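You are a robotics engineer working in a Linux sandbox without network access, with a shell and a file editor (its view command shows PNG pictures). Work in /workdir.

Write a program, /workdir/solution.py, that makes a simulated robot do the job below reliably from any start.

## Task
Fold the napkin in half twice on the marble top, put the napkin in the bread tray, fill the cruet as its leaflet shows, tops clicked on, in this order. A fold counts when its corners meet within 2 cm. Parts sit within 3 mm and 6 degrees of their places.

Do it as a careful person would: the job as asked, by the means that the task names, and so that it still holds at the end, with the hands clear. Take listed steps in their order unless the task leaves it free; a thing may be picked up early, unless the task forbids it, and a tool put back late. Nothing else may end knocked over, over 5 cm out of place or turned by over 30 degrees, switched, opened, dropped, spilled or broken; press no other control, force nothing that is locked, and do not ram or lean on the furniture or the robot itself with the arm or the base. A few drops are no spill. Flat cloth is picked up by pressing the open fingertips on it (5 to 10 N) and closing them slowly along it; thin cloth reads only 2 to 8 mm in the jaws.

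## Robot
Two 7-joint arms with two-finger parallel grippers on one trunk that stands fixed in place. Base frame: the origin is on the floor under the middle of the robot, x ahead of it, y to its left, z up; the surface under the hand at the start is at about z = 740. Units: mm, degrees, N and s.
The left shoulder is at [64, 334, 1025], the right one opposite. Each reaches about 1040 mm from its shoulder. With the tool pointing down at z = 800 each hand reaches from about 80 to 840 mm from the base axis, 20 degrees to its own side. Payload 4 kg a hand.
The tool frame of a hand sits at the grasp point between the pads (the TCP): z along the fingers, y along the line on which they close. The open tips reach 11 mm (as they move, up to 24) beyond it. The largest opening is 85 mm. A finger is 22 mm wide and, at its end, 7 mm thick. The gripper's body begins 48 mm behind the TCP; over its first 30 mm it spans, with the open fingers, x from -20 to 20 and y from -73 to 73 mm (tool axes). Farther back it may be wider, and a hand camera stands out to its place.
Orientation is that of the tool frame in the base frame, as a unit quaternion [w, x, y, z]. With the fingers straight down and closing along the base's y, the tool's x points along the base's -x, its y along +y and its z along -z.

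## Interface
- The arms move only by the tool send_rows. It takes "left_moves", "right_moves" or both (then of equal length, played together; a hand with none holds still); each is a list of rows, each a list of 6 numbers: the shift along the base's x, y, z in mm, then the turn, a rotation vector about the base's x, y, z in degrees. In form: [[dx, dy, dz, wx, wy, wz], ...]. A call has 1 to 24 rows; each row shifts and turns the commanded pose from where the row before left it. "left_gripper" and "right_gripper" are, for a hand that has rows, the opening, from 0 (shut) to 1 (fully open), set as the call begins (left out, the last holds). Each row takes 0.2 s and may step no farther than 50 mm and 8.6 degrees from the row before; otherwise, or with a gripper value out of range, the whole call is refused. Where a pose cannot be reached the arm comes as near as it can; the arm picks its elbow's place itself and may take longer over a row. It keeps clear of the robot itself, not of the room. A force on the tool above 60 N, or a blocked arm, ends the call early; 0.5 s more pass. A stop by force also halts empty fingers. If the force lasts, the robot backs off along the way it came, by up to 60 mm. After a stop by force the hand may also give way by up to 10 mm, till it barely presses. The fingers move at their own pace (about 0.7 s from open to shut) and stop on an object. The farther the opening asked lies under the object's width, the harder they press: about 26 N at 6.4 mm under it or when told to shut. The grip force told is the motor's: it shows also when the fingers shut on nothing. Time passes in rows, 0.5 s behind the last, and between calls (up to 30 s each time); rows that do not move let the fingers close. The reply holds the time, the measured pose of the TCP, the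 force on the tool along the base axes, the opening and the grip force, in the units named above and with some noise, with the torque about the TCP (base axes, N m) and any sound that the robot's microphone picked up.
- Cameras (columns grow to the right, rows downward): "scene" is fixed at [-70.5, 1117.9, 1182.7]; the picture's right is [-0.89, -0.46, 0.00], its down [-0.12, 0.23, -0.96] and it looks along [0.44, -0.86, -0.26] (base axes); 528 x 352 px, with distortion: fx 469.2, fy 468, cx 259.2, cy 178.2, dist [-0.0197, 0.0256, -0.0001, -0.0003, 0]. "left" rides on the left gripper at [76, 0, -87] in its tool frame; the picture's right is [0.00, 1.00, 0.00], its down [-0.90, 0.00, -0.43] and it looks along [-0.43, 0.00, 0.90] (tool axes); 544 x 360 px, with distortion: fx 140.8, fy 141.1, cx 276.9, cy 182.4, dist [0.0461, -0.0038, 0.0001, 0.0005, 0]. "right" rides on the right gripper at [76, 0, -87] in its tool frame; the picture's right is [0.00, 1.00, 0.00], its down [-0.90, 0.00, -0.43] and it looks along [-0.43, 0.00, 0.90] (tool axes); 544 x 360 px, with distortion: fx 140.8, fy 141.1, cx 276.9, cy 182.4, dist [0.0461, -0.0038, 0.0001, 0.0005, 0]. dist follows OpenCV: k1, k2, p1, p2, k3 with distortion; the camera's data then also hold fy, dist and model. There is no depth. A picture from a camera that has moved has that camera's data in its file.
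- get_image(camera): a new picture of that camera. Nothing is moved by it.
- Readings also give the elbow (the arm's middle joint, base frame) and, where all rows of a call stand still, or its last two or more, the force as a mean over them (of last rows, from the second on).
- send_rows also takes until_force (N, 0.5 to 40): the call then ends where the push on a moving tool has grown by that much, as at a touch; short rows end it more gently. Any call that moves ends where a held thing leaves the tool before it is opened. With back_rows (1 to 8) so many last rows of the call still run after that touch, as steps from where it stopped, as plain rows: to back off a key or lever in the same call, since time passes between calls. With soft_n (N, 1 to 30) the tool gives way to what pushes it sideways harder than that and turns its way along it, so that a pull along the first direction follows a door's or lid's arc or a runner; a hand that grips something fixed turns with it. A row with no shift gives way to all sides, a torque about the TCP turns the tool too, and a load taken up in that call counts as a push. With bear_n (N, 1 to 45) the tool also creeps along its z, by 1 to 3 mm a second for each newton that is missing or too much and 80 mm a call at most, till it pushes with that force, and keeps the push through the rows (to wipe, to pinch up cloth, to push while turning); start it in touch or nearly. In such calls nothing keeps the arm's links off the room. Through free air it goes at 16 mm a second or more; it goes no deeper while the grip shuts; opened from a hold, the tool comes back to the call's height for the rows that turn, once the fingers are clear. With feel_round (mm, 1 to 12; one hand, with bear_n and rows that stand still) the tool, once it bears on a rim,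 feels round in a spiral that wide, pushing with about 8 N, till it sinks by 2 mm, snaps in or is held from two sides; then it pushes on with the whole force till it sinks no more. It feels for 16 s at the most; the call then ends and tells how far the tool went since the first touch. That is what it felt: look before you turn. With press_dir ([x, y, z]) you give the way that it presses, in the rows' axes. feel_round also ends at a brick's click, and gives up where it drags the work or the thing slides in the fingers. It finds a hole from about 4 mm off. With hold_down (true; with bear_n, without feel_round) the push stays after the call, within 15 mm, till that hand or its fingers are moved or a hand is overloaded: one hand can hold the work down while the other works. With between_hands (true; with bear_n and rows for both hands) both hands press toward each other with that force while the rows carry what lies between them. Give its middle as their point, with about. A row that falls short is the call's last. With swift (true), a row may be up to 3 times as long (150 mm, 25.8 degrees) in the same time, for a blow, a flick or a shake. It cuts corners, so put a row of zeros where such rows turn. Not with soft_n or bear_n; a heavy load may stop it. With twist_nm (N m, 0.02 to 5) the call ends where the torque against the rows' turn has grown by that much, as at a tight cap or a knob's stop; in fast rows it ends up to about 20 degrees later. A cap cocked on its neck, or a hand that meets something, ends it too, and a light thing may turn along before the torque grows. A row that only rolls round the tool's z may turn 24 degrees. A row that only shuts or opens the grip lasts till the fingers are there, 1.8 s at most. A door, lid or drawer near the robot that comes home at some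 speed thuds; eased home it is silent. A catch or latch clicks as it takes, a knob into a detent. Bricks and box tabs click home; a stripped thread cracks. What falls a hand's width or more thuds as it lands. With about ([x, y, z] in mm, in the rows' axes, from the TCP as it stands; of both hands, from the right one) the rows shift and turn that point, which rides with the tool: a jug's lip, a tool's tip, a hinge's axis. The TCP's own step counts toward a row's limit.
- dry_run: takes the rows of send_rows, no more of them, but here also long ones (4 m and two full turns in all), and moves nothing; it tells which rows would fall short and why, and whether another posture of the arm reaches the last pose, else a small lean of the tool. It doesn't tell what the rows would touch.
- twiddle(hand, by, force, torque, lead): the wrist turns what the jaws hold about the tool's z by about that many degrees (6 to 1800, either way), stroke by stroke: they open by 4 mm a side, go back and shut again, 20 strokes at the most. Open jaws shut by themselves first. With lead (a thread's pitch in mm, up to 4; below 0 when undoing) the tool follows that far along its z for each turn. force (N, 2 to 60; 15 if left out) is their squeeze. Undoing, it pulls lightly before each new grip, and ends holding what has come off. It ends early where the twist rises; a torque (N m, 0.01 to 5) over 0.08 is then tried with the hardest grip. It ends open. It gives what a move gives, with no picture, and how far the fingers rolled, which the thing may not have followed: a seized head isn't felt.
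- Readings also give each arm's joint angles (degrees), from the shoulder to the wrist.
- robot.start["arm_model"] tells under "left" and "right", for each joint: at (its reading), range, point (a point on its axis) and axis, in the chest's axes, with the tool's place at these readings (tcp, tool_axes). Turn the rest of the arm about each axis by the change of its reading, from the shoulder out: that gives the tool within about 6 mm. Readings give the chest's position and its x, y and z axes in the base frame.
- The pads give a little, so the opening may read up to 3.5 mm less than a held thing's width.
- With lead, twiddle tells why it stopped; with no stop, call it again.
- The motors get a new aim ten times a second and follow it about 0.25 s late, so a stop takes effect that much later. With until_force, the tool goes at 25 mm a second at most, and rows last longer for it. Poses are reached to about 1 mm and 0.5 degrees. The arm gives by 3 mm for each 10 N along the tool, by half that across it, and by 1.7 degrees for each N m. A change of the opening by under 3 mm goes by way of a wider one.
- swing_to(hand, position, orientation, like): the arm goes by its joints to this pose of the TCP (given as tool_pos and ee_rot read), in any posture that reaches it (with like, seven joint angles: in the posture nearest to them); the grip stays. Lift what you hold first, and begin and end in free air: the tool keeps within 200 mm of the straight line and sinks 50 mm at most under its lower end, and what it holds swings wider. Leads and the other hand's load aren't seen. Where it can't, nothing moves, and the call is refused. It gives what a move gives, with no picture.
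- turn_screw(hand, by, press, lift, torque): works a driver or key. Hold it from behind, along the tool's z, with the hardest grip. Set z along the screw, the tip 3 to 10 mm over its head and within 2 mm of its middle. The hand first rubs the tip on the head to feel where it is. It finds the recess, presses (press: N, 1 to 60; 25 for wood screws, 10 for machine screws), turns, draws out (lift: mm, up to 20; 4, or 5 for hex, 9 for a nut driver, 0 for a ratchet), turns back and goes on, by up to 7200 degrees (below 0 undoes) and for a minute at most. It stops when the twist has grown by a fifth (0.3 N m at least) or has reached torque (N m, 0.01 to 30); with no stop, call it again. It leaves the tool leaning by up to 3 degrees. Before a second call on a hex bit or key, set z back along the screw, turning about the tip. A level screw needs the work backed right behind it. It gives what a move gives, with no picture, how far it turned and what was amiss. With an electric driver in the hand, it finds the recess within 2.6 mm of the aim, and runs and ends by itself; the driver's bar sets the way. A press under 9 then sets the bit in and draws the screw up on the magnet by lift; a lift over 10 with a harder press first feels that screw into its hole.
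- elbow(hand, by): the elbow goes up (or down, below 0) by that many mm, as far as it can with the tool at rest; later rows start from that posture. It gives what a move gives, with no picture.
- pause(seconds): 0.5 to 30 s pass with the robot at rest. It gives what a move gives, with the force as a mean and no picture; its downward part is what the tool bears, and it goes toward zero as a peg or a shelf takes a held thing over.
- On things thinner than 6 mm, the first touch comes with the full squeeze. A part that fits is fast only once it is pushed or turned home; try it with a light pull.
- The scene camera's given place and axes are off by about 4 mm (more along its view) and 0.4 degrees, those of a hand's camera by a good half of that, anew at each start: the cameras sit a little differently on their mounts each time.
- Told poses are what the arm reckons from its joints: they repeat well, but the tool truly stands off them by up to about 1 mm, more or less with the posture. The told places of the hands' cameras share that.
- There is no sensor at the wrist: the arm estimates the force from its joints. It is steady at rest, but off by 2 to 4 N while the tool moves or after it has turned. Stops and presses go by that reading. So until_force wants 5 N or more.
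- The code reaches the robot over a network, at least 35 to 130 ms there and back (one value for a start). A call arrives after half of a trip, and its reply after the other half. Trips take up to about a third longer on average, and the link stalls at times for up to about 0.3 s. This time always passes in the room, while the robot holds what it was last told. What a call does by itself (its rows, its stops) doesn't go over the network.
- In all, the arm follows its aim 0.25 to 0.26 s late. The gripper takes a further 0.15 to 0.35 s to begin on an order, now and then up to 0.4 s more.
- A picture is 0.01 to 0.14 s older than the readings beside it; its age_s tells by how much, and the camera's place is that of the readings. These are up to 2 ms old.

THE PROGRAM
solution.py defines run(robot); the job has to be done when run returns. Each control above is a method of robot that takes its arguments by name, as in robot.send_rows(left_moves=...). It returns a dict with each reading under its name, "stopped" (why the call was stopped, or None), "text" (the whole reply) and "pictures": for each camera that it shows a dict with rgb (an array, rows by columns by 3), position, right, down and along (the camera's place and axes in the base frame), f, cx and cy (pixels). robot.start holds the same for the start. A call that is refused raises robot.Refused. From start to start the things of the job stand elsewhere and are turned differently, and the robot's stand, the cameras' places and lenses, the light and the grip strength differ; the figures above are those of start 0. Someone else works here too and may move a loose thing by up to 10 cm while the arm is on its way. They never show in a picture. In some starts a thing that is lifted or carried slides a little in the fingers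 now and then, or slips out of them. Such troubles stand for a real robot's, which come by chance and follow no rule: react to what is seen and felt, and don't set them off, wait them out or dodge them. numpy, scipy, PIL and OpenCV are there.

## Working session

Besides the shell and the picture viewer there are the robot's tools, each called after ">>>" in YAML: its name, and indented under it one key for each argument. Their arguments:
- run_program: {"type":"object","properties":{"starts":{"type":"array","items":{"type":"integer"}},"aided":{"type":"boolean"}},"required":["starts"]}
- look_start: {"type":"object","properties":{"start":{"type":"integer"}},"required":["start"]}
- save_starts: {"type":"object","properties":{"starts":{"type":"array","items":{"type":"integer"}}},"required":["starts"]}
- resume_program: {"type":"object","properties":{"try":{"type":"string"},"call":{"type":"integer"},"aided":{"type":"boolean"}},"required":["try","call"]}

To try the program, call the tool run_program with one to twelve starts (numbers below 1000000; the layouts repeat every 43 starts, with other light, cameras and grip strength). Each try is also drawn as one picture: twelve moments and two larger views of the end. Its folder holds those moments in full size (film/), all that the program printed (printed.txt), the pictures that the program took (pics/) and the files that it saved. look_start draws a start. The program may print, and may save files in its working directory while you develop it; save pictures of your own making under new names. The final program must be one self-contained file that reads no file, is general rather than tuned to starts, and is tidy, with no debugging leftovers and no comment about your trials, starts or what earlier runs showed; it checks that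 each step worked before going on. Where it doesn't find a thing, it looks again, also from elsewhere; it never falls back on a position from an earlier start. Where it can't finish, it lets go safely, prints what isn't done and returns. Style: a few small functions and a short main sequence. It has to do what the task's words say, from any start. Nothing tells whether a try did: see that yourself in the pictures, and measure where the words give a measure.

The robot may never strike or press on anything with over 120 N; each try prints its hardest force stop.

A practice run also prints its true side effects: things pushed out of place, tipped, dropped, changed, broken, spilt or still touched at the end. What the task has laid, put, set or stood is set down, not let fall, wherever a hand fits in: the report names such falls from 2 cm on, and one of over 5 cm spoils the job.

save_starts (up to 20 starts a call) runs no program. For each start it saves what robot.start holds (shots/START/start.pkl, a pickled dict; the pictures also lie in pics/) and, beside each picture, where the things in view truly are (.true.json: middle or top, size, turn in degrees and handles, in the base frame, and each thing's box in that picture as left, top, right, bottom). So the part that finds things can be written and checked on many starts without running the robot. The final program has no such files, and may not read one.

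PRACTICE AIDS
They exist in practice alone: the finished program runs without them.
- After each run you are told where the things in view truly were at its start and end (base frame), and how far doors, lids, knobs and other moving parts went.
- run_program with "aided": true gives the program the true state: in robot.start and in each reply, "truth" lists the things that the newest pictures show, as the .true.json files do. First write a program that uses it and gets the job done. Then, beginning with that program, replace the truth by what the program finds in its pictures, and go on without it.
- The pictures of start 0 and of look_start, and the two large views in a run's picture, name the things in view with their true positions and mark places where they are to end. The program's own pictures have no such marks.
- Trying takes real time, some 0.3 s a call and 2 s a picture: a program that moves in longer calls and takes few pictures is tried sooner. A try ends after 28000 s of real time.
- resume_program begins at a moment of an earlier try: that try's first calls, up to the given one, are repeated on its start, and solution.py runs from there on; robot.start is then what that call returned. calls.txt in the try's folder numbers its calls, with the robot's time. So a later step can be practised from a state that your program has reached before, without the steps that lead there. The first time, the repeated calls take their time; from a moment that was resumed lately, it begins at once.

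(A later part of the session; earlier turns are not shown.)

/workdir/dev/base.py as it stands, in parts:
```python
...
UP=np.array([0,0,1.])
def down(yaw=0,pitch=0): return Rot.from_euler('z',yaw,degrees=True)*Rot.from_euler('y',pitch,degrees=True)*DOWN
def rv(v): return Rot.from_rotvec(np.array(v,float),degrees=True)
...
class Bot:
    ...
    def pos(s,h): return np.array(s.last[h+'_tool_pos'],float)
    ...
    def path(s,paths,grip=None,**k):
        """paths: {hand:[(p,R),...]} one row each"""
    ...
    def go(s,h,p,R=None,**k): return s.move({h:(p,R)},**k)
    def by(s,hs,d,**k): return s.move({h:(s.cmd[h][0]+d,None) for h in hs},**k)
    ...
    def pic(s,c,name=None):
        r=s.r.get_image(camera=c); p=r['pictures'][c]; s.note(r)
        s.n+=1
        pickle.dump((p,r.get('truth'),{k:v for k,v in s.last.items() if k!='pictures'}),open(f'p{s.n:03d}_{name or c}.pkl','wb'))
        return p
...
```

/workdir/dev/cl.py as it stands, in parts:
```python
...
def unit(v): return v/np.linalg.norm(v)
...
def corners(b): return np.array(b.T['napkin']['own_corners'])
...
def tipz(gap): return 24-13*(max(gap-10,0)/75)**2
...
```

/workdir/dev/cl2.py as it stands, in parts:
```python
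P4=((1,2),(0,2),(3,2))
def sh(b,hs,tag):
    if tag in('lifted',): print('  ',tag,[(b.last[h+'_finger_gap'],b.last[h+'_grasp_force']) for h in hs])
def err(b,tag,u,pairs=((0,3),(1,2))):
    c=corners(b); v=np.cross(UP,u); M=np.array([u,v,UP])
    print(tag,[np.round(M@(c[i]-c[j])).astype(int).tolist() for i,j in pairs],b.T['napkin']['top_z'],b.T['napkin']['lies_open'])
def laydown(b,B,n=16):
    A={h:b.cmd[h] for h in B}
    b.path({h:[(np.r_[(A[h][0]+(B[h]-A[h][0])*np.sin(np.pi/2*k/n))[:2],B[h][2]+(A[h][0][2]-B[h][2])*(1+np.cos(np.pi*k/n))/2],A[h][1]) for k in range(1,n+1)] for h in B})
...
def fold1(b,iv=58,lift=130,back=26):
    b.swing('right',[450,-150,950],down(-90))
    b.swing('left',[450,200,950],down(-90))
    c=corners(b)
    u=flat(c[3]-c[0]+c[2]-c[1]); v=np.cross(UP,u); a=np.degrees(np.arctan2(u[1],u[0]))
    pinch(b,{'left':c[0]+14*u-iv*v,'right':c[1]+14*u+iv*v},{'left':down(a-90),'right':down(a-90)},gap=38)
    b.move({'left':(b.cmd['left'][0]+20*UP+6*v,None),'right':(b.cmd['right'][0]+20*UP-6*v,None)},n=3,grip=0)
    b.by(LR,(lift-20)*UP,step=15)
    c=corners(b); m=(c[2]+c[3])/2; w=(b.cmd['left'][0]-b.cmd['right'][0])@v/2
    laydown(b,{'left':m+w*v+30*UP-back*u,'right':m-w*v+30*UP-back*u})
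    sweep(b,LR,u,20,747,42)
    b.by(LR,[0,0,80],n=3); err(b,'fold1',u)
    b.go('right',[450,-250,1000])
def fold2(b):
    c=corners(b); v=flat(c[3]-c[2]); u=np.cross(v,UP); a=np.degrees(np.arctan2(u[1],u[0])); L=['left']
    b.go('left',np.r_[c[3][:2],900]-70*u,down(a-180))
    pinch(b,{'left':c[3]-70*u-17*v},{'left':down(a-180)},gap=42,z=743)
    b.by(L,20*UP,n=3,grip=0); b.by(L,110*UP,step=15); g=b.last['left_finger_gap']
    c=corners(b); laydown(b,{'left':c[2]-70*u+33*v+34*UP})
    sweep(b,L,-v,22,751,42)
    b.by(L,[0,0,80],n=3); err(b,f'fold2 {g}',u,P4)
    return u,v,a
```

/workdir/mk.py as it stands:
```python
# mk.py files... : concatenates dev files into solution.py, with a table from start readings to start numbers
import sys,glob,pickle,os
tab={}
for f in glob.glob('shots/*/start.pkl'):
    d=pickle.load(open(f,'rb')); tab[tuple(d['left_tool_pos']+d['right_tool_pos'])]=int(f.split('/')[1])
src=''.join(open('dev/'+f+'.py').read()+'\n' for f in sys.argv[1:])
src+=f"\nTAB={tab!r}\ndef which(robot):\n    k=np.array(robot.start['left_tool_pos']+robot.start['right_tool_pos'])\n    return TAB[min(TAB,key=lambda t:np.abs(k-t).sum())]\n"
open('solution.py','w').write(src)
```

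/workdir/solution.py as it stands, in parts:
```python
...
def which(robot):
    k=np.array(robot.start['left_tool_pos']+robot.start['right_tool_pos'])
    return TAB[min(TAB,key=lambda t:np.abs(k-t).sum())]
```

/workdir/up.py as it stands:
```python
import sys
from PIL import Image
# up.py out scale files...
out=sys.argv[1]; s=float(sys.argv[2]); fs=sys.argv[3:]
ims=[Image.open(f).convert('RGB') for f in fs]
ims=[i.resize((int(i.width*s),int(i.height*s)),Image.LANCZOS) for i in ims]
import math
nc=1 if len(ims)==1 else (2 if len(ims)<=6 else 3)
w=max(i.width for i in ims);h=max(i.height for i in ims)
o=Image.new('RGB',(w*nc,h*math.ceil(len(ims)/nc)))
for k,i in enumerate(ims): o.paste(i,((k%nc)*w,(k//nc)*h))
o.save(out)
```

>>> run_program:
  starts: [4,47,90,133,176,219,262,305]
  aided: true

```text
start 4: the program ran to its end; ended at 126 s after 55 calls; force stops 0; side effects: none; picture: runs/016_start4/film.png
truly, at the start (base frame, mm): napkin middle [571.0, 44.0, 741.0], its own corners [[408.0, 170.0, 741.0], [437.0, -112.0, 741.0], [734.0, -90.0, 741.0], [703.0, 206.0, 741.0]], 100% lying open; marble top top [643.0, -15.0, 740.0], turned -90.0 degrees; tray top [591.0, 344.0, 745.0], turned -78.0 degrees; cruet stand middle [644.0, -218.0, 751.0], turned -98.0 degrees; oil bottle middle [688.0, -409.0, 791.0], turned -66.0 degrees; salt shaker middle [442.0, -238.0, 775.0], turned 155.0 degrees; chilli pot middle [503.0, -306.0, 767.0], turned -88.0 degrees; cheese pot middle [520.0, -192.0, 767.0], turned 4.0 degrees; bottle cap middle [530.0, -428.0, 748.0], turned -21.0 degrees; shaker top middle [364.0, -60.0, 749.0], turned -80.0 degrees; chilli pot lid middle [423.0, -424.0, 747.0], turned -40.0 degrees; cheese pot lid middle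 [613.0, -369.0, 747.0], turned 175.0 degrees; bread tray middle [591.0, 344.0, 757.0], turned -78.0 degrees
truly, at the end (base frame, mm): napkin middle [596.0, 307.0, 755.0], its own corners [[680.0, 298.0, 748.0], [671.0, 237.0, 760.0], [675.0, 241.0, 757.0], [681.0, 291.0, 752.0]], 28% lying open; marble top top [643.0, -15.0, 740.0], turned -90.0 degrees; tray top [591.0, 344.0, 745.0], turned -78.0 degrees; cruet stand middle [644.0, -218.0, 751.0], turned -98.0 degrees; oil bottle middle [688.0, -409.0, 791.0], turned -66.0 degrees; salt shaker middle [442.0, -238.0, 775.0], turned 155.0 degrees; chilli pot middle [503.0, -306.0, 767.0], turned -88.0 degrees; cheese pot middle [520.0, -192.0, 767.0], turned 4.0 degrees; shaker top middle [364.0, -60.0, 749.0], turned -80.0 degrees; chilli pot lid middle [423.0, -424.0, 747.0], turned -40.0 degrees; cheese pot lid middle [613.0, -369.0, 747.0], turned 175.0 degrees; bread tray middle [591.0, 344.0, 757.0], turned -78.0 degrees; label middle [588.0, 548.0, 816.0], turned -90.0 degrees; label feeder middle [641.0, 548.0, 777.0], turned -90.0 degrees; mailer right inner wall middle [455.0, 624.0, 741.0], turned to 0.0 degrees (shut 90.0, open 0.0); mailer right wall top middle [455.0, 657.0, 741.0], turned to 0.0 degrees (shut 90.0, open 0.0)
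truly, parts that move: mailer right inner wall turns from 90 (shut) to 0 (open) degrees: 0 at the start, 0 to 0 on the way, 0 at the end; mailer right wall top turns from 90 (shut) to 0 (open) degrees: 0 at the start, 0 to 0 on the way, 0 at the end
right 42 16 736 0
fold1 [[3, -3, 1], [0, 3, 2]] 753.0 0.51
fold2 4.8 [[-1, 2, 1], [1, -1, 2], [0, 2, 4]] 756.0 0.26
[(42.0, 8, 742.3), (32.1, 10, 742.1), (22.8, 9, 742.3), (15.3, 9, 742.6), (5.2, 7, 742.7), (5.2, 7, 742.7)]
   lifted [(2.0, 34.4)]
hang [[-5, 2, 1], [-20, -23, 189], [6, 36, 208]] 956.0 0.15
 NAP [[617, -48, 930], [629, -22, 742], [634, -23, 741], [636, 13, 949]] 956.0 0.15 {}
laid [[-4, -4, 3], [1, 50, -4], [7, 49, 26]] 784.0 0.28
done [[-4, -4, 3], [11, 56, -9], [12, 49, -5]] 780.0 0.28

start 47: the program ran to its end; ended at 115 s after 55 calls; force stops 0; side effects: none; picture: runs/016_start47/film.png
truly, at the start (base frame, mm): napkin middle [571.0, 44.0, 741.0], its own corners [[408.0, 170.0, 741.0], [437.0, -112.0, 741.0], [734.0, -90.0, 741.0], [703.0, 206.0, 741.0]], 100% lying open; marble top top [643.0, -15.0, 740.0], turned -90.0 degrees; tray top [591.0, 344.0, 745.0], turned -78.0 degrees; cruet stand middle [644.0, -218.0, 751.0], turned -98.0 degrees; oil bottle middle [688.0, -409.0, 791.0], turned -66.0 degrees; salt shaker middle [442.0, -238.0, 775.0], turned 155.0 degrees; chilli pot middle [503.0, -306.0, 767.0], turned -88.0 degrees; cheese pot middle [520.0, -192.0, 767.0], turned 4.0 degrees; bottle cap middle [530.0, -428.0, 748.0], turned -21.0 degrees; shaker top middle [364.0, -60.0, 749.0], turned -80.0 degrees; chilli pot lid middle [423.0, -424.0, 747.0], turned -40.0 degrees; cheese pot lid middle [613.0, -369.0, 747.0], turned 175.0 degrees; bread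 tray middle [591.0, 344.0, 757.0], turned -78.0 degrees; cruet leaflet middle [851.0, -196.0, 873.0], turned -87.0 degrees
truly, at the end (base frame, mm): napkin middle [584.0, 340.0, 755.0], its own corners [[673.0, 281.0, 746.0], [663.0, 300.0, 746.0], [644.0, 371.0, 746.0], [674.0, 287.0, 746.0]], 24% lying open; marble top top [643.0, -15.0, 740.0], turned -90.0 degrees; tray top [591.0, 344.0, 745.0], turned -78.0 degrees; cruet stand middle [644.0, -218.0, 751.0], turned -98.0 degrees; oil bottle middle [688.0, -409.0, 791.0], turned -66.0 degrees; salt shaker middle [442.0, -238.0, 775.0], turned 155.0 degrees; chilli pot middle [503.0, -306.0, 767.0], turned -88.0 degrees; cheese pot middle [520.0, -192.0, 767.0], turned 4.0 degrees; bottle cap middle [530.0, -428.0, 748.0], turned -21.0 degrees; shaker top middle [364.0, -60.0, 749.0], turned -80.0 degrees; chilli pot lid middle [423.0, -424.0, 747.0], turned -40.0 degrees; cheese pot lid middle [613.0, -369.0, 747.0], turned 175.0 degrees; bread tray middle [591.0, 344.0, 757.0], turned -78.0 degrees; label middle [588.0, 548.0, 816.0], turned -90.0 degrees; label feeder middle [641.0, 548.0, 777.0], turned -90.0 degrees; mailer right inner wall middle [455.0, 624.0, 741.0], turned to 0.0 degrees (shut 90.0, open 0.0)
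truly, parts that move: mailer right inner wall turns from 90 (shut) to 0 (open) degrees: 0 at the start, 0 to 0 on the way, 0 at the end
right 46 18 737 1
fold1 [[4, -2, 0], [-1, 1, 2]] 753.0 0.51
fold2 5.1 [[-2, 2, 1], [2, 0, 2], [1, 3, 4]] 756.0 0.27
[(46.8, 6, 742.5), (37.1, 7, 742.4), (27.7, 9, 742.2), (17.9, 8, 742.3), (9.4, 7, 742.7), (2.7, 8, 742.5)]
   lifted [(2.7, 9.7)]
hang [[-57, -13, 136], [-7, 8, 169], [-35, 92, 151]] 967.0 0.13
 NAP [[635, -10, 953], [588, -37, 920], [643, -17, 784], [597, 70, 935]] 967.0 0.13 {}
laid [[5, -73, 0], [22, -72, 38], [22, -68, 38]] 797.0 0.19
done [[11, -73, 0], [18, -93, 0], [20, -87, 0]] 778.0 0.24

start 90: the program ran to its end; ended at 132 s after 55 calls; force stops 0; side effects: none; picture: runs/016_start90/film.png
truly, at the start (base frame, mm): napkin middle [571.0, 44.0, 741.0], its own corners [[408.0, 170.0, 741.0], [437.0, -112.0, 741.0], [734.0, -90.0, 741.0], [703.0, 206.0, 741.0]], 100% lying open; marble top top [643.0, -15.0, 740.0], turned -90.0 degrees; tray top [591.0, 344.0, 745.0], turned -78.0 degrees; cruet stand middle [644.0, -218.0, 751.0], turned -98.0 degrees; oil bottle middle [688.0, -409.0, 791.0], turned -66.0 degrees; salt shaker middle [442.0, -238.0, 775.0], turned 155.0 degrees; chilli pot middle [503.0, -306.0, 767.0], turned -88.0 degrees; cheese pot middle [520.0, -192.0, 767.0], turned 4.0 degrees; bottle cap middle [530.0, -428.0, 748.0], turned -21.0 degrees; shaker top middle [364.0, -60.0, 749.0], turned -80.0 degrees; chilli pot lid middle [423.0, -424.0, 747.0], turned -40.0 degrees; cheese pot lid middle [613.0, -369.0, 747.0], turned 175.0 degrees; bread tray middle [591.0, 344.0, 757.0], turned -78.0 degrees; cruet leaflet middle [851.0, -196.0, 873.0],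 turned -87.0 degrees
truly, at the end (base frame, mm): napkin middle [579.0, 355.0, 754.0], its own corners [[657.0, 275.0, 746.0], [650.0, 333.0, 746.0], [650.0, 332.0, 746.0], [663.0, 293.0, 746.0]], 26% lying open; marble top top [643.0, -15.0, 740.0], turned -90.0 degrees; tray top [591.0, 344.0, 745.0], turned -78.0 degrees; cruet stand middle [644.0, -218.0, 751.0], turned -98.0 degrees; oil bottle middle [688.0, -409.0, 791.0], turned -66.0 degrees; salt shaker middle [442.0, -238.0, 775.0], turned 155.0 degrees; chilli pot middle [503.0, -306.0, 767.0], turned -88.0 degrees; cheese pot middle [520.0, -192.0, 767.0], turned 4.0 degrees; shaker top middle [364.0, -60.0, 749.0], turned -80.0 degrees; chilli pot lid middle [423.0, -424.0, 747.0], turned -40.0 degrees; cheese pot lid middle [613.0, -369.0, 747.0], turned 175.0 degrees; bread tray middle [591.0, 344.0, 757.0], turned -78.0 degrees; label feeder middle [641.0, 548.0, 777.0], turned -90.0 degrees; mailer right inner wall middle [455.0, 624.0, 741.0], turned to 0.0 degrees (shut 90.0, open 0.0); mailer right wall top middle [455.0, 657.0, 741.0], turned to 0.0 degrees (shut 90.0, open 0.0); mailer right back ear middle [543.0, 699.0, 741.0], turned to 0.0 degrees (shut 90.0, open 0.0)
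truly, parts that move: mailer right inner wall turns from 90 (shut) to 0 (open) degrees: 0 at the start, 0 to 0 on the way, 0 at the end; mailer right wall top turns from 90 (shut) to 0 (open) degrees: 0 at the start, 0 to 0 on the way, 0 at the end; mailer right back ear turns from 90 (shut) to 0 (open) degrees: 0 at the start, 0 to 0 on the way, 0 at the end
near 42 16 736 0
fold1 [[4, -2, 0], [-1, 2, 2]] 751.0 0.52
fold2 4.8 [[-2, 2, 1], [3, 0, 2], [2, 4, 4]] 756.0 0.27
[(42.5, 7, 742.6), (34.0, 8, 742.6), (24.4, 6, 742.8), (15.2, 5, 742.9), (5.9, 4, 742.7), (5.9, 5, 742.7)]
   lifted [(1.9, 36.3)]
hang [[0, 0, 1], [-19, -89, 77], [-19, -83, 77]] 944.0 0.09
 NAP [[535, -40, 818], [543, 51, 742], [543, 51, 741], [534, -34, 818]] 944.0 0.09 {}
laid [[0, 1, 0], [-2, -57, 0], [6, -40, 0]] 784.0 0.25
done [[0, 1, 0], [0, -57, 0], [8, -40, 0]] 775.0 0.26

start 133: the program ran to its end; ended at 102 s after 55 calls; force stops 0; side effects: none; picture: runs/016_start133/film.png
truly, at the start (base frame, mm): napkin middle [571.0, 44.0, 741.0], its own corners [[408.0, 170.0, 741.0], [437.0, -112.0, 741.0], [734.0, -90.0, 741.0], [703.0, 206.0, 741.0]], 100% lying open; marble top top [643.0, -15.0, 740.0], turned -90.0 degrees; tray top [591.0, 344.0, 745.0], turned -78.0 degrees; cruet stand middle [644.0, -218.0, 751.0], turned -98.0 degrees; oil bottle middle [688.0, -409.0, 791.0], turned -66.0 degrees; salt shaker middle [442.0, -238.0, 775.0], turned 155.0 degrees; chilli pot middle [503.0, -306.0, 767.0], turned -88.0 degrees; cheese pot middle [520.0, -192.0, 767.0], turned 4.0 degrees; bottle cap middle [530.0, -428.0, 748.0], turned -21.0 degrees; shaker top middle [364.0, -60.0, 749.0], turned -80.0 degrees; chilli pot lid middle [423.0, -424.0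, 747.0], turned -40.0 degrees; cheese pot lid middle [613.0, -369.0, 747.0], turned 175.0 degrees; bread tray middle [591.0, 344.0, 757.0], turned -78.0 degrees
truly, at the end (base frame, mm): napkin middle [584.0, 360.0, 757.0], its own corners [[660.0, 348.0, 747.0], [657.0, 351.0, 746.0], [655.0, 345.0, 746.0], [654.0, 303.0, 747.0]], 19% lying open; marble top top [643.0, -15.0, 740.0], turned -90.0 degrees; tray top [591.0, 344.0, 745.0], turned -78.0 degrees; cruet stand middle [644.0, -218.0, 751.0], turned -98.0 degrees; oil bottle middle [688.0, -409.0, 791.0], turned -66.0 degrees; salt shaker middle [442.0, -238.0, 775.0], turned 155.0 degrees; chilli pot middle [503.0, -306.0, 767.0], turned -88.0 degrees; cheese pot middle [520.0, -192.0, 767.0], turned 4.0 degrees; shaker top middle [364.0, -60.0, 749.0], turned -80.0 degrees; chilli pot lid middle [423.0, -424.0, 747.0], turned -40.0 degrees; cheese pot lid middle [613.0, -369.0, 747.0], turned 175.0 degrees; bread tray middle [591.0, 344.0, 757.0], turned -78.0 degrees; label middle [588.0, 548.0, 816.0], turned -90.0 degrees; label feeder middle [641.0, 548.0, 777.0], turned -90.0 degrees; mailer right inner wall middle [455.0, 624.0, 741.0], turned to 0.0 degrees (shut 90.0, open 0.0); mailer right wall top middle [455.0, 657.0, 741.0], turned to 0.0 degrees (shut 90.0, open 0.0)
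truly, parts that move: mailer right inner wall turns from 90 (shut) to 0 (open) degrees: 0 at the start, 0 to 0 on the way, 0 at the end; mailer right wall top turns from 90 (shut) to 0 (open) degrees: 0 at the start, 0 to 0 on the way, 0 at the end
left 56 24 736 1
fold1 [[3, -3, 0], [0, 1, 1]] 752.0 0.51
fold2 3.6 [[-1, 2, 1], [2, -2, 2], [1, 1, 4]] 756.0 0.27
[(57.1, 8, 741.7), (45.2, 7, 742.1), (33.2, 7, 741.9), (22.4, 7, 742.1), (11.6, 8, 742.4), (4.1, 8, 742.3)]
   lifted [(3.2, 26.4)]
hang [[-5, -12, 24], [-11, -20, 21], [-11, -28, 27]] 957.0 0.07
 NAP [[609, 49, 814], [614, 57, 817], [618, 70, 793], [610, 41, 820]] 957.0 0.07 {}
laid [[3, 6, 0], [4, 3, 3], [-4, -32, 0]] 788.0 0.17
done [[3, 6, 0], [5, 2, 1], [-6, -42, 1]] 790.0 0.19

start 176: the program ran to its end; ended at 119 s after 55 calls; force stops 0; side effects: none; picture: runs/016_start176/film.png
truly, at the start (base frame, mm): napkin middle [571.0, 44.0, 741.0], its own corners [[408.0, 170.0, 741.0], [437.0, -112.0, 741.0], [734.0, -90.0, 741.0], [703.0, 206.0, 741.0]], 100% lying open; marble top top [643.0, -15.0, 740.0], turned -90.0 degrees; tray top [591.0, 344.0, 745.0], turned -78.0 degrees; cruet stand middle [644.0, -218.0, 751.0], turned -98.0 degrees; oil bottle middle [688.0, -409.0, 791.0], turned -66.0 degrees; salt shaker middle [442.0, -238.0, 775.0], turned 155.0 degrees; chilli pot middle [503.0, -306.0, 767.0], turned -88.0 degrees; cheese pot middle [520.0, -192.0, 767.0], turned 4.0 degrees; bottle cap middle [530.0, -428.0, 748.0], turned -21.0 degrees; shaker top middle [364.0, -60.0, 749.0], turned -80.0 degrees; chilli pot lid middle [423.0, -424.0, 747.0], turned -40.0 degrees; cheese pot lid middle [613.0, -369.0, 747.0], turned 175.0 degrees; bread tray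 middle [591.0, 344.0, 757.0], turned -78.0 degrees; cruet leaflet middle [851.0, -196.0, 873.0], turned -87.0 degrees; label middle [588.0, 548.0, 816.0], turned -90.0 degrees
truly, at the end (base frame, mm): napkin middle [591.0, 345.0, 753.0], its own corners [[663.0, 332.0, 747.0], [661.0, 302.0, 746.0], [670.0, 316.0, 746.0], [672.0, 312.0, 748.0]], 20% lying open; marble top top [643.0, -15.0, 740.0], turned -90.0 degrees; tray top [591.0, 344.0, 745.0], turned -78.0 degrees; cruet stand middle [644.0, -218.0, 751.0], turned -98.0 degrees; oil bottle middle [688.0, -409.0, 791.0], turned -66.0 degrees; salt shaker middle [442.0, -238.0, 775.0], turned 155.0 degrees; chilli pot middle [503.0, -306.0, 767.0], turned -88.0 degrees; cheese pot middle [520.0, -192.0, 767.0], turned 4.0 degrees; shaker top middle [364.0, -60.0, 749.0], turned -80.0 degrees; chilli pot lid middle [423.0, -424.0, 747.0], turned -40.0 degrees; cheese pot lid middle [613.0, -369.0, 747.0], turned 175.0 degrees; bread tray middle [591.0, 344.0, 757.0], turned -78.0 degrees; label middle [588.0, 548.0, 816.0], turned -90.0 degrees; label feeder middle [641.0, 548.0, 777.0], turned -90.0 degrees; mailer right inner wall middle [455.0, 624.0, 741.0], turned to 0.0 degrees (shut 90.0, open 0.0); mailer right wall top middle [455.0, 657.0, 741.0], turned to 0.0 degrees (shut 90.0, open 0.0)
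truly, parts that move: mailer right inner wall turns from 90 (shut) to 0 (open) degrees: 0 at the start, 0 to 0 on the way, 0 at the end; mailer right wall top turns from 90 (shut) to 0 (open) degrees: 0 at the start, 0 to 0 on the way, 0 at the end
right 56 70 735 0
fold1 [[4, -2, 0], [0, 2, 1]] 753.0 0.51
fold2 3.2 [[-1, 2, 1], [3, -1, 2], [1, 2, 5]] 757.0 0.27
[(56.8, 10, 742.8), (45.1, 10, 742.6), (33.6, 9, 742.5), (22.1, 9, 742.5), (12.5, 9, 742.5), (9.1, 9, 742.4)]
   lifted [(2.4, 13.8)]
hang [[-3, -2, 0], [-3, 40, 117], [-7, 20, 137]] 947.0 0.1
 NAP [[627, 53, 858], [632, 12, 741], [635, 14, 741], [626, 33, 878]] 947.0 0.1 {}
laid [[-11, -13, 0], [-4, 17, 1], [-2, 12, 2]] 789.0 0.2
done [[-11, -13, 0], [-5, 17, 1], [2, -4, 2]] 788.0 0.2

start 219: the program ran to its end; ended at 115 s after 55 calls; force stops 0; side effects: none; picture: runs/016_start219/film.png
truly, at the start (base frame, mm): napkin middle [571.0, 44.0, 741.0], its own corners [[408.0, 170.0, 741.0], [437.0, -112.0, 741.0], [734.0, -90.0, 741.0], [703.0, 206.0, 741.0]], 100% lying open; marble top top [643.0, -15.0, 740.0], turned -90.0 degrees; tray top [591.0, 344.0, 745.0], turned -78.0 degrees; cruet stand middle [644.0, -218.0, 751.0], turned -98.0 degrees; oil bottle middle [688.0, -409.0, 791.0], turned -66.0 degrees; salt shaker middle [442.0, -238.0, 775.0], turned 155.0 degrees; chilli pot middle [503.0, -306.0, 767.0], turned -88.0 degrees; cheese pot middle [520.0, -192.0, 767.0], turned 4.0 degrees; bottle cap middle [530.0, -428.0, 748.0], turned -21.0 degrees; shaker top middle [364.0, -60.0, 749.0], turned -80.0 degrees; chilli pot lid middle [423.0, -424.0, 747.0], turned -40.0 degrees; cheese pot lid middle [613.0, -369.0, 747.0], turned 175.0 degrees; bread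 tray middle [591.0, 344.0, 757.0], turned -78.0 degrees; label middle [588.0, 548.0, 816.0], turned -90.0 degrees
truly, at the end (base frame, mm): napkin middle [575.0, 354.0, 759.0], its own corners [[589.0, 312.0, 750.0], [641.0, 300.0, 749.0], [659.0, 294.0, 746.0], [659.0, 297.0, 746.0]], 20% lying open; marble top top [643.0, -15.0, 740.0], turned -90.0 degrees; tray top [591.0, 344.0, 745.0], turned -78.0 degrees; cruet stand middle [644.0, -218.0, 751.0], turned -98.0 degrees; oil bottle middle [688.0, -409.0, 791.0], turned -66.0 degrees; salt shaker middle [442.0, -238.0, 775.0], turned 155.0 degrees; chilli pot middle [503.0, -306.0, 767.0], turned -88.0 degrees; cheese pot middle [520.0, -192.0, 767.0], turned 4.0 degrees; shaker top middle [364.0, -60.0, 749.0], turned -80.0 degrees; chilli pot lid middle [423.0, -424.0, 747.0], turned -40.0 degrees; cheese pot lid middle [613.0, -369.0, 747.0], turned 175.0 degrees; bread tray middle [591.0, 344.0, 757.0], turned -78.0 degrees; label middle [588.0, 548.0, 816.0], turned -90.0 degrees; label feeder middle [641.0, 548.0, 777.0], turned -90.0 degrees; mailer right inner wall middle [455.0, 624.0, 741.0], turned to 0.0 degrees (shut 90.0, open 0.0); mailer right wall top middle [455.0, 657.0, 741.0], turned to 0.0 degrees (shut 90.0, open 0.0)
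truly, parts that move: mailer right inner wall turns from 90 (shut) to 0 (open) degrees: 0 at the start, 0 to 0 on the way, 0 at the end; mailer right wall top turns from 90 (shut) to 0 (open) degrees: 0 at the start, 0 to 0 on the way, 0 at the end
right 80 50 735 0
fold1 [[3, -2, 3], [-1, 1, 3]] 753.0 0.51
fold2 4.3 [[-1, 1, 1], [2, -2, 2], [1, 1, 4]] 756.0 0.27
[(81.1, 10, 742.4), (62.8, 11, 743.0), (47.6, 11, 743.0), (30.8, 9, 743.0), (15.6, 9, 742.9), (10.9, 11, 743.2)]
   lifted [(9.8, 39.2)]
hang [[-4, 3, 1], [-109, -16, 21], [0, 16, 163]] 954.0 0.12
 NAP [[517, -46, 762], [620, -15, 742], [624, -18, 741], [622, -2, 904]] 954.0 0.12 {}
laid [[-18, 7, 4], [-67, 26, 3], [-4, 4, 1]] 810.0 0.2
done [[-17, 8, 3], [-68, 26, 4], [0, 3, 0]] 813.0 0.2

start 262: the program ran to its end; ended at 129 s after 55 calls; force stops 0; side effects: none; picture: runs/016_start262/film.png
truly, at the start (base frame, mm): napkin middle [571.0, 44.0, 741.0], its own corners [[408.0, 170.0, 741.0], [437.0, -112.0, 741.0], [734.0, -90.0, 741.0], [703.0, 206.0, 741.0]], 100% lying open; marble top top [643.0, -15.0, 740.0], turned -90.0 degrees; tray top [591.0, 344.0, 745.0], turned -78.0 degrees; cruet stand middle [644.0, -218.0, 751.0], turned -98.0 degrees; oil bottle middle [688.0, -409.0, 791.0], turned -66.0 degrees; salt shaker middle [442.0, -238.0, 775.0], turned 155.0 degrees; chilli pot middle [503.0, -306.0, 767.0], turned -88.0 degrees; cheese pot middle [520.0, -192.0, 767.0], turned 4.0 degrees; bottle cap middle [530.0, -428.0, 748.0], turned -21.0 degrees; shaker top middle [364.0, -60.0, 749.0], turned -80.0 degrees; chilli pot lid middle [423.0, -424.0, 747.0], turned -40.0 degrees; cheese pot lid middle [613.0, -369.0, 747.0], turned 175.0 degrees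; bread tray middle [591.0, 344.0, 757.0], turned -78.0 degrees; cruet leaflet middle [851.0, -196.0, 873.0], turned -87.0 degrees
truly, at the end (base frame, mm): napkin middle [591.0, 340.0, 755.0], its own corners [[674.0, 292.0, 753.0], [668.0, 306.0, 747.0], [667.0, 297.0, 746.0], [678.0, 298.0, 753.0]], 23% lying open; marble top top [643.0, -15.0, 740.0], turned -90.0 degrees; tray top [591.0, 344.0, 745.0], turned -78.0 degrees; cruet stand middle [644.0, -218.0, 751.0], turned -98.0 degrees; oil bottle middle [688.0, -409.0, 791.0], turned -66.0 degrees; salt shaker middle [442.0, -238.0, 775.0], turned 155.0 degrees; chilli pot middle [503.0, -306.0, 767.0], turned -88.0 degrees; cheese pot middle [520.0, -192.0, 767.0], turned 4.0 degrees; shaker top middle [364.0, -60.0, 749.0], turned -80.0 degrees; chilli pot lid middle [423.0, -424.0, 747.0], turned -40.0 degrees; cheese pot lid middle [613.0, -369.0, 747.0], turned 175.0 degrees; bread tray middle [591.0, 344.0, 757.0], turned -78.0 degrees; label middle [588.0, 548.0, 816.0], turned -90.0 degrees; label feeder middle [641.0, 548.0, 777.0], turned -90.0 degrees; mailer right inner wall middle [455.0, 624.0, 741.0], turned to 0.0 degrees (shut 90.0, open 0.0); cruet leaflet middle [851.0, -196.0, 873.0], turned -87.0 degrees
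truly, parts that move: mailer right inner wall turns from 90 (shut) to 0 (open) degrees: 0 at the start, 0 to 0 on the way, 0 at the end
oc 64 20 739 0
fold1 [[4, -3, 1], [-1, 1, 4]] 753.0 0.51
fold2 4.7 [[-2, 2, 1], [3, -1, 2], [2, 4, 4]] 756.0 0.26
[(64.7, 1, 741.2), (49.5, 2, 741.3), (37.1, 2, 741.3), (25.7, 3, 741.3), (12.9, 3, 741.2), (5.1, 3, 740.9)]
   lifted [(5.1, 5.1)]
hang [[3, 2, 7], [11, -4, 10], [10, -3, 20]] 1001.0 0.13
 NAP [[639, -19, 983], [631, -14, 980], [628, -16, 973], [638, -18, 993]] 1001.0 0.13 {}
laid [[4, 3, 7], [12, -2, 10], [11, -1, 20]] 787.0 0.2
done [[2, 9, 1], [6, -6, 7], [11, 0, 7]] 780.0 0.23

start 305: the program ran to its end; ended at 118 s after 55 calls; force stops 0; side effects: none; picture: runs/016_start305/film.png
truly, at the start (base frame, mm): napkin middle [571.0, 44.0, 741.0], its own corners [[408.0, 170.0, 741.0], [437.0, -112.0, 741.0], [734.0, -90.0, 741.0], [703.0, 206.0, 741.0]], 100% lying open; marble top top [643.0, -15.0, 740.0], turned -90.0 degrees; tray top [591.0, 344.0, 745.0], turned -78.0 degrees; cruet stand middle [644.0, -218.0, 751.0], turned -98.0 degrees; oil bottle middle [688.0, -409.0, 791.0], turned -66.0 degrees; salt shaker middle [442.0, -238.0, 775.0], turned 155.0 degrees; chilli pot middle [503.0, -306.0, 767.0], turned -88.0 degrees; cheese pot middle [520.0, -192.0, 767.0], turned 4.0 degrees; bottle cap middle [530.0, -428.0, 748.0], turned -21.0 degrees; shaker top middle [364.0, -60.0, 749.0], turned -80.0 degrees; chilli pot lid middle [423.0, -424.0, 747.0], turned -40.0 degrees; cheese pot lid middle [613.0, -369.0, 747.0], turned 175.0 degrees; cruet leaflet middle [851.0, -196.0, 873.0], turned -87.0 degrees; bread tray middle [591.0, 344.0, 757.0], turned -78.0 degrees
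truly, at the end (base frame, mm): napkin middle [574.0, 343.0, 761.0], its own corners [[636.0, 257.0, 748.0], [637.0, 291.0, 746.0], [635.0, 262.0, 746.0], [650.0, 406.0, 746.0]], 20% lying open; marble top top [643.0, -15.0, 740.0], turned -90.0 degrees; tray top [591.0, 344.0, 745.0], turned -78.0 degrees; cruet stand middle [644.0, -218.0, 751.0], turned -98.0 degrees; oil bottle middle [688.0, -409.0, 791.0], turned -66.0 degrees; salt shaker middle [442.0, -238.0, 775.0], turned 155.0 degrees; chilli pot middle [503.0, -306.0, 767.0], turned -88.0 degrees; cheese pot middle [520.0, -192.0, 767.0], turned 4.0 degrees; bottle cap middle [530.0, -428.0, 748.0], turned -21.0 degrees; shaker top middle [364.0, -60.0, 749.0], turned -80.0 degrees; chilli pot lid middle [423.0, -424.0, 747.0], turned -40.0 degrees; cheese pot lid middle [613.0, -369.0, 747.0], turned 175.0 degrees; bread tray middle [591.0, 344.0, 757.0], turned -78.0 degrees; label middle [588.0, 548.0, 816.0], turned -90.0 degrees; label feeder middle [641.0, 548.0, 777.0], turned -90.0 degrees; mailer right inner wall middle [455.0, 624.0, 741.0], turned to 0.0 degrees (shut 90.0, open 0.0)
truly, parts that move: mailer right inner wall turns from 90 (shut) to 0 (open) degrees: 0 at the start, 0 to 0 on the way, 0 at the end
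cc 64 20 739 0
fold1 [[3, -2, 0], [1, 1, 5]] 753.0 0.51
fold2 2.1 [[7, 26, 1], [-9, 0, 1], [58, 138, 0]] 771.0 0.33
[(63.9, 5, 742.1), (50.4, 5, 742.2), (38.1, 4, 742.0), (25.2, 5, 741.7), (12.9, 5, 742.1), (3.3, 4, 742.2)]
   lifted [(2.7, 6.8)]
hang [[16, -2, 20], [-15, 3, 12], [45, 76, -6]] 1016.0 0.11
 NAP [[513, 10, 854], [544, 9, 862], [528, 9, 842], [563, 90, 836]] 1016.0 0.11 {}
laid [[6, 29, 0], [0, -4, 2], [33, 141, 0]] 794.0 0.19
done [[6, 29, 0], [0, -5, 2], [33, 141, 0]] 800.0 0.2
```

```bash
cd /workdir; python3 up.py v/a.png 1.3 $(ls runs/016_start262/pics/*.png | tail -4); ls runs/016_start262/film
```

```text
00_0s.png
01_25s.png
02_31s.png
03_42s.png
04_56s.png
05_63s.png
06_76s.png
07_84s.png
08_95s.png
09_110s.png
10_120s.png
11_129s.png
```

View /workdir/v/a.png

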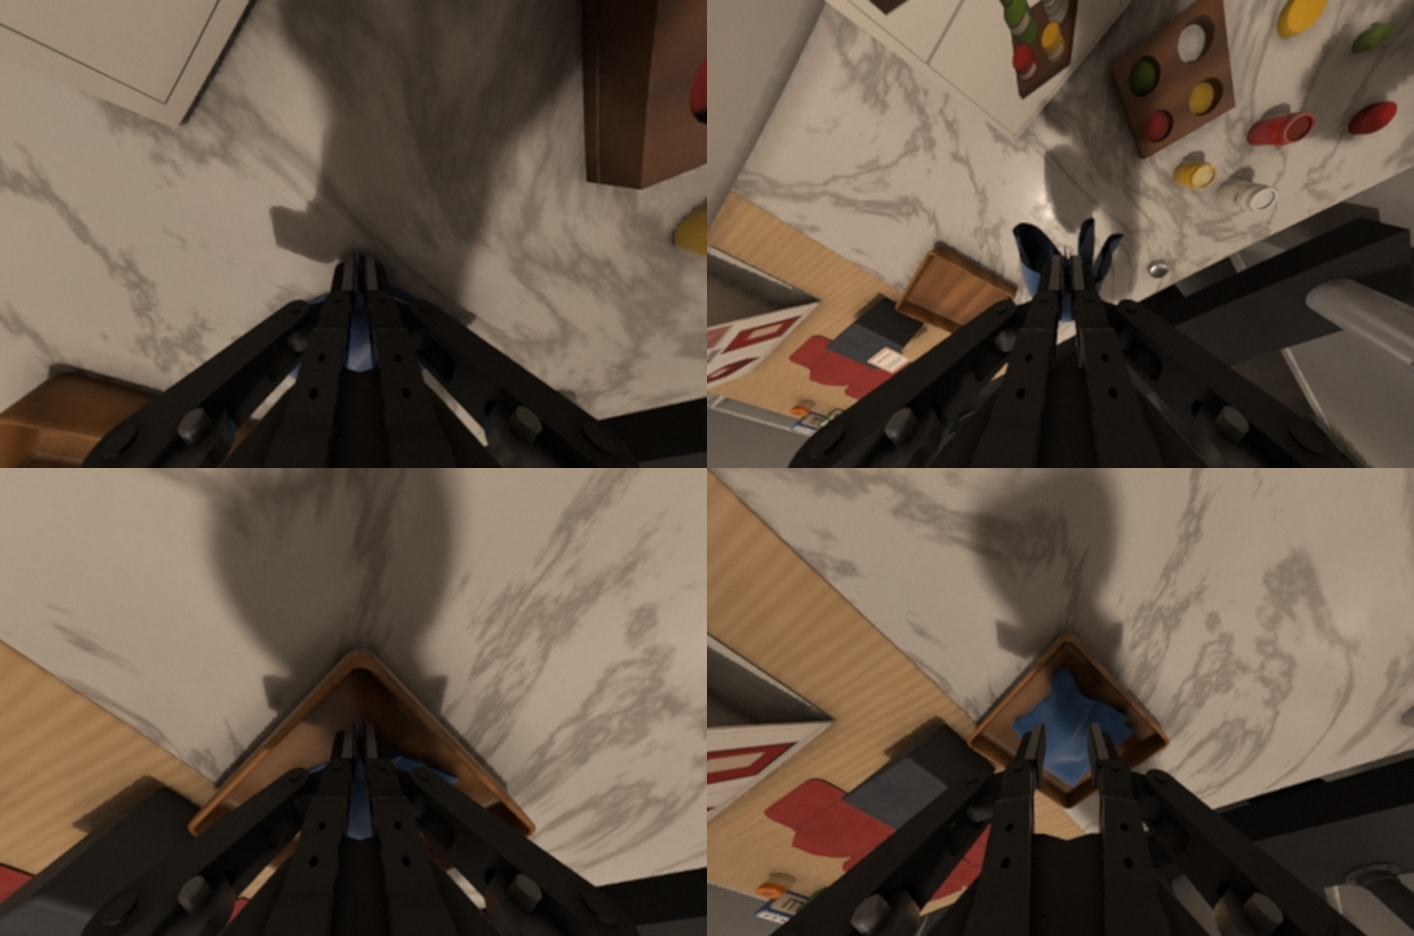

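```bash
cd /workdir; sed -i 's/gap=42,z=743)/gap=42,z=739.5)/; s/down(a-90)},gap=38)/down(a-90)},gap=38,z=740)/' dev/cl2.py; cat > dev/e7.py <<'EOF'
def spread(b):
    c=corners(b); return int(max(np.linalg.norm(p-q) for p in c for q in c))
def run(robot):
    b=Bot(robot); L=['left']; s=which(robot); h='left'
    gap,inn,z,mode,pit={4:(64,20,736,'rim',0),47:(56,15,736,'rim',0),90:(80,26,736,'rim',0),133:(85,32,736,'rim',0),176:(64,20,736,'in',0),219:(80,26,736,'rim',25),262:(50,10,736,'rim',0),305:(70,20,733,'rim',25)}[s]; print(gap,inn,z,mode,pit)
    fold1(b); u,v,a=fold2(b)
    n=unit(u-v); e=corners(b).mean(0); yaw=a-225
    b.go('left',np.r_[e[:2],860],down(yaw)); p=(e-inn*n)[:2]
    b.go(h,np.r_[p,790],grip=gap/85); b.go(h,np.r_[p,755+tipz(gap)],n=2)
    for g in np.linspace(gap,0,5):
        b.go(h,np.r_[p,z+tipz(g)],n=3,grip=g/85)
    b.by(L,20*UP,n=3,grip=0); sh(b,L,'lifted'); print((corners(b)-b.pos(h))@np.array([n,np.cross(UP,n),UP]).T.round(3).tolist())
    b.path({h:[(b.cmd[h][0]+210*np.sin(t)*UP-150*(1-np.cos(t))*n,b.cmd[h][1]) for t in np.linspace(0,np.pi/2,17)[1:]]}); err(b,'hang',u,P4)
    T=b.T['tray']; ta=(T['yaw']-a+45)%90-45+90; n=rv([0,0,ta]).apply(n); tc=np.array(T['top']); r=105-inn; R=down(yaw+ta); R2=rv(pit*np.cross(UP,n))*R
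    if mode=='in':
        b.go(h,np.r_[(tc-r*n)[:2],b.cmd[h][0][2]],R,step=20); b.go(h,np.r_[(tc-r*n)[:2],745+24+r+85],step=15)
        laydown(b,{h:tc+r*n+28*UP})
    else:
        b.go(h,np.r_[(tc-230*n)[:2],b.cmd[h][0][2]],R,step=20); b.go(h,np.r_[(tc-230*n)[:2],740+24+r+85],step=15)
        b.go(h,np.r_[(tc-100*n)[:2],830],R2,step=12); b.pic('left'); b.go(h,np.r_[(tc+(r-20)*n)[:2],800],step=12); b.go(h,tc+r*n+28*UP,R,step=10)
    err(b,'laid',u,P4)
    b.by(L,[0,0,0],n=3,grip=30/85); b.by(L,[0,0,60],n=3); b.go(h,tc+200*UP-20*n); b.pic('left'); err(b,'done',u,P4); print('SPREAD',spread(b))
EOF
python3 mk.py base cl cl2 e7
```

```text
(no output)
```

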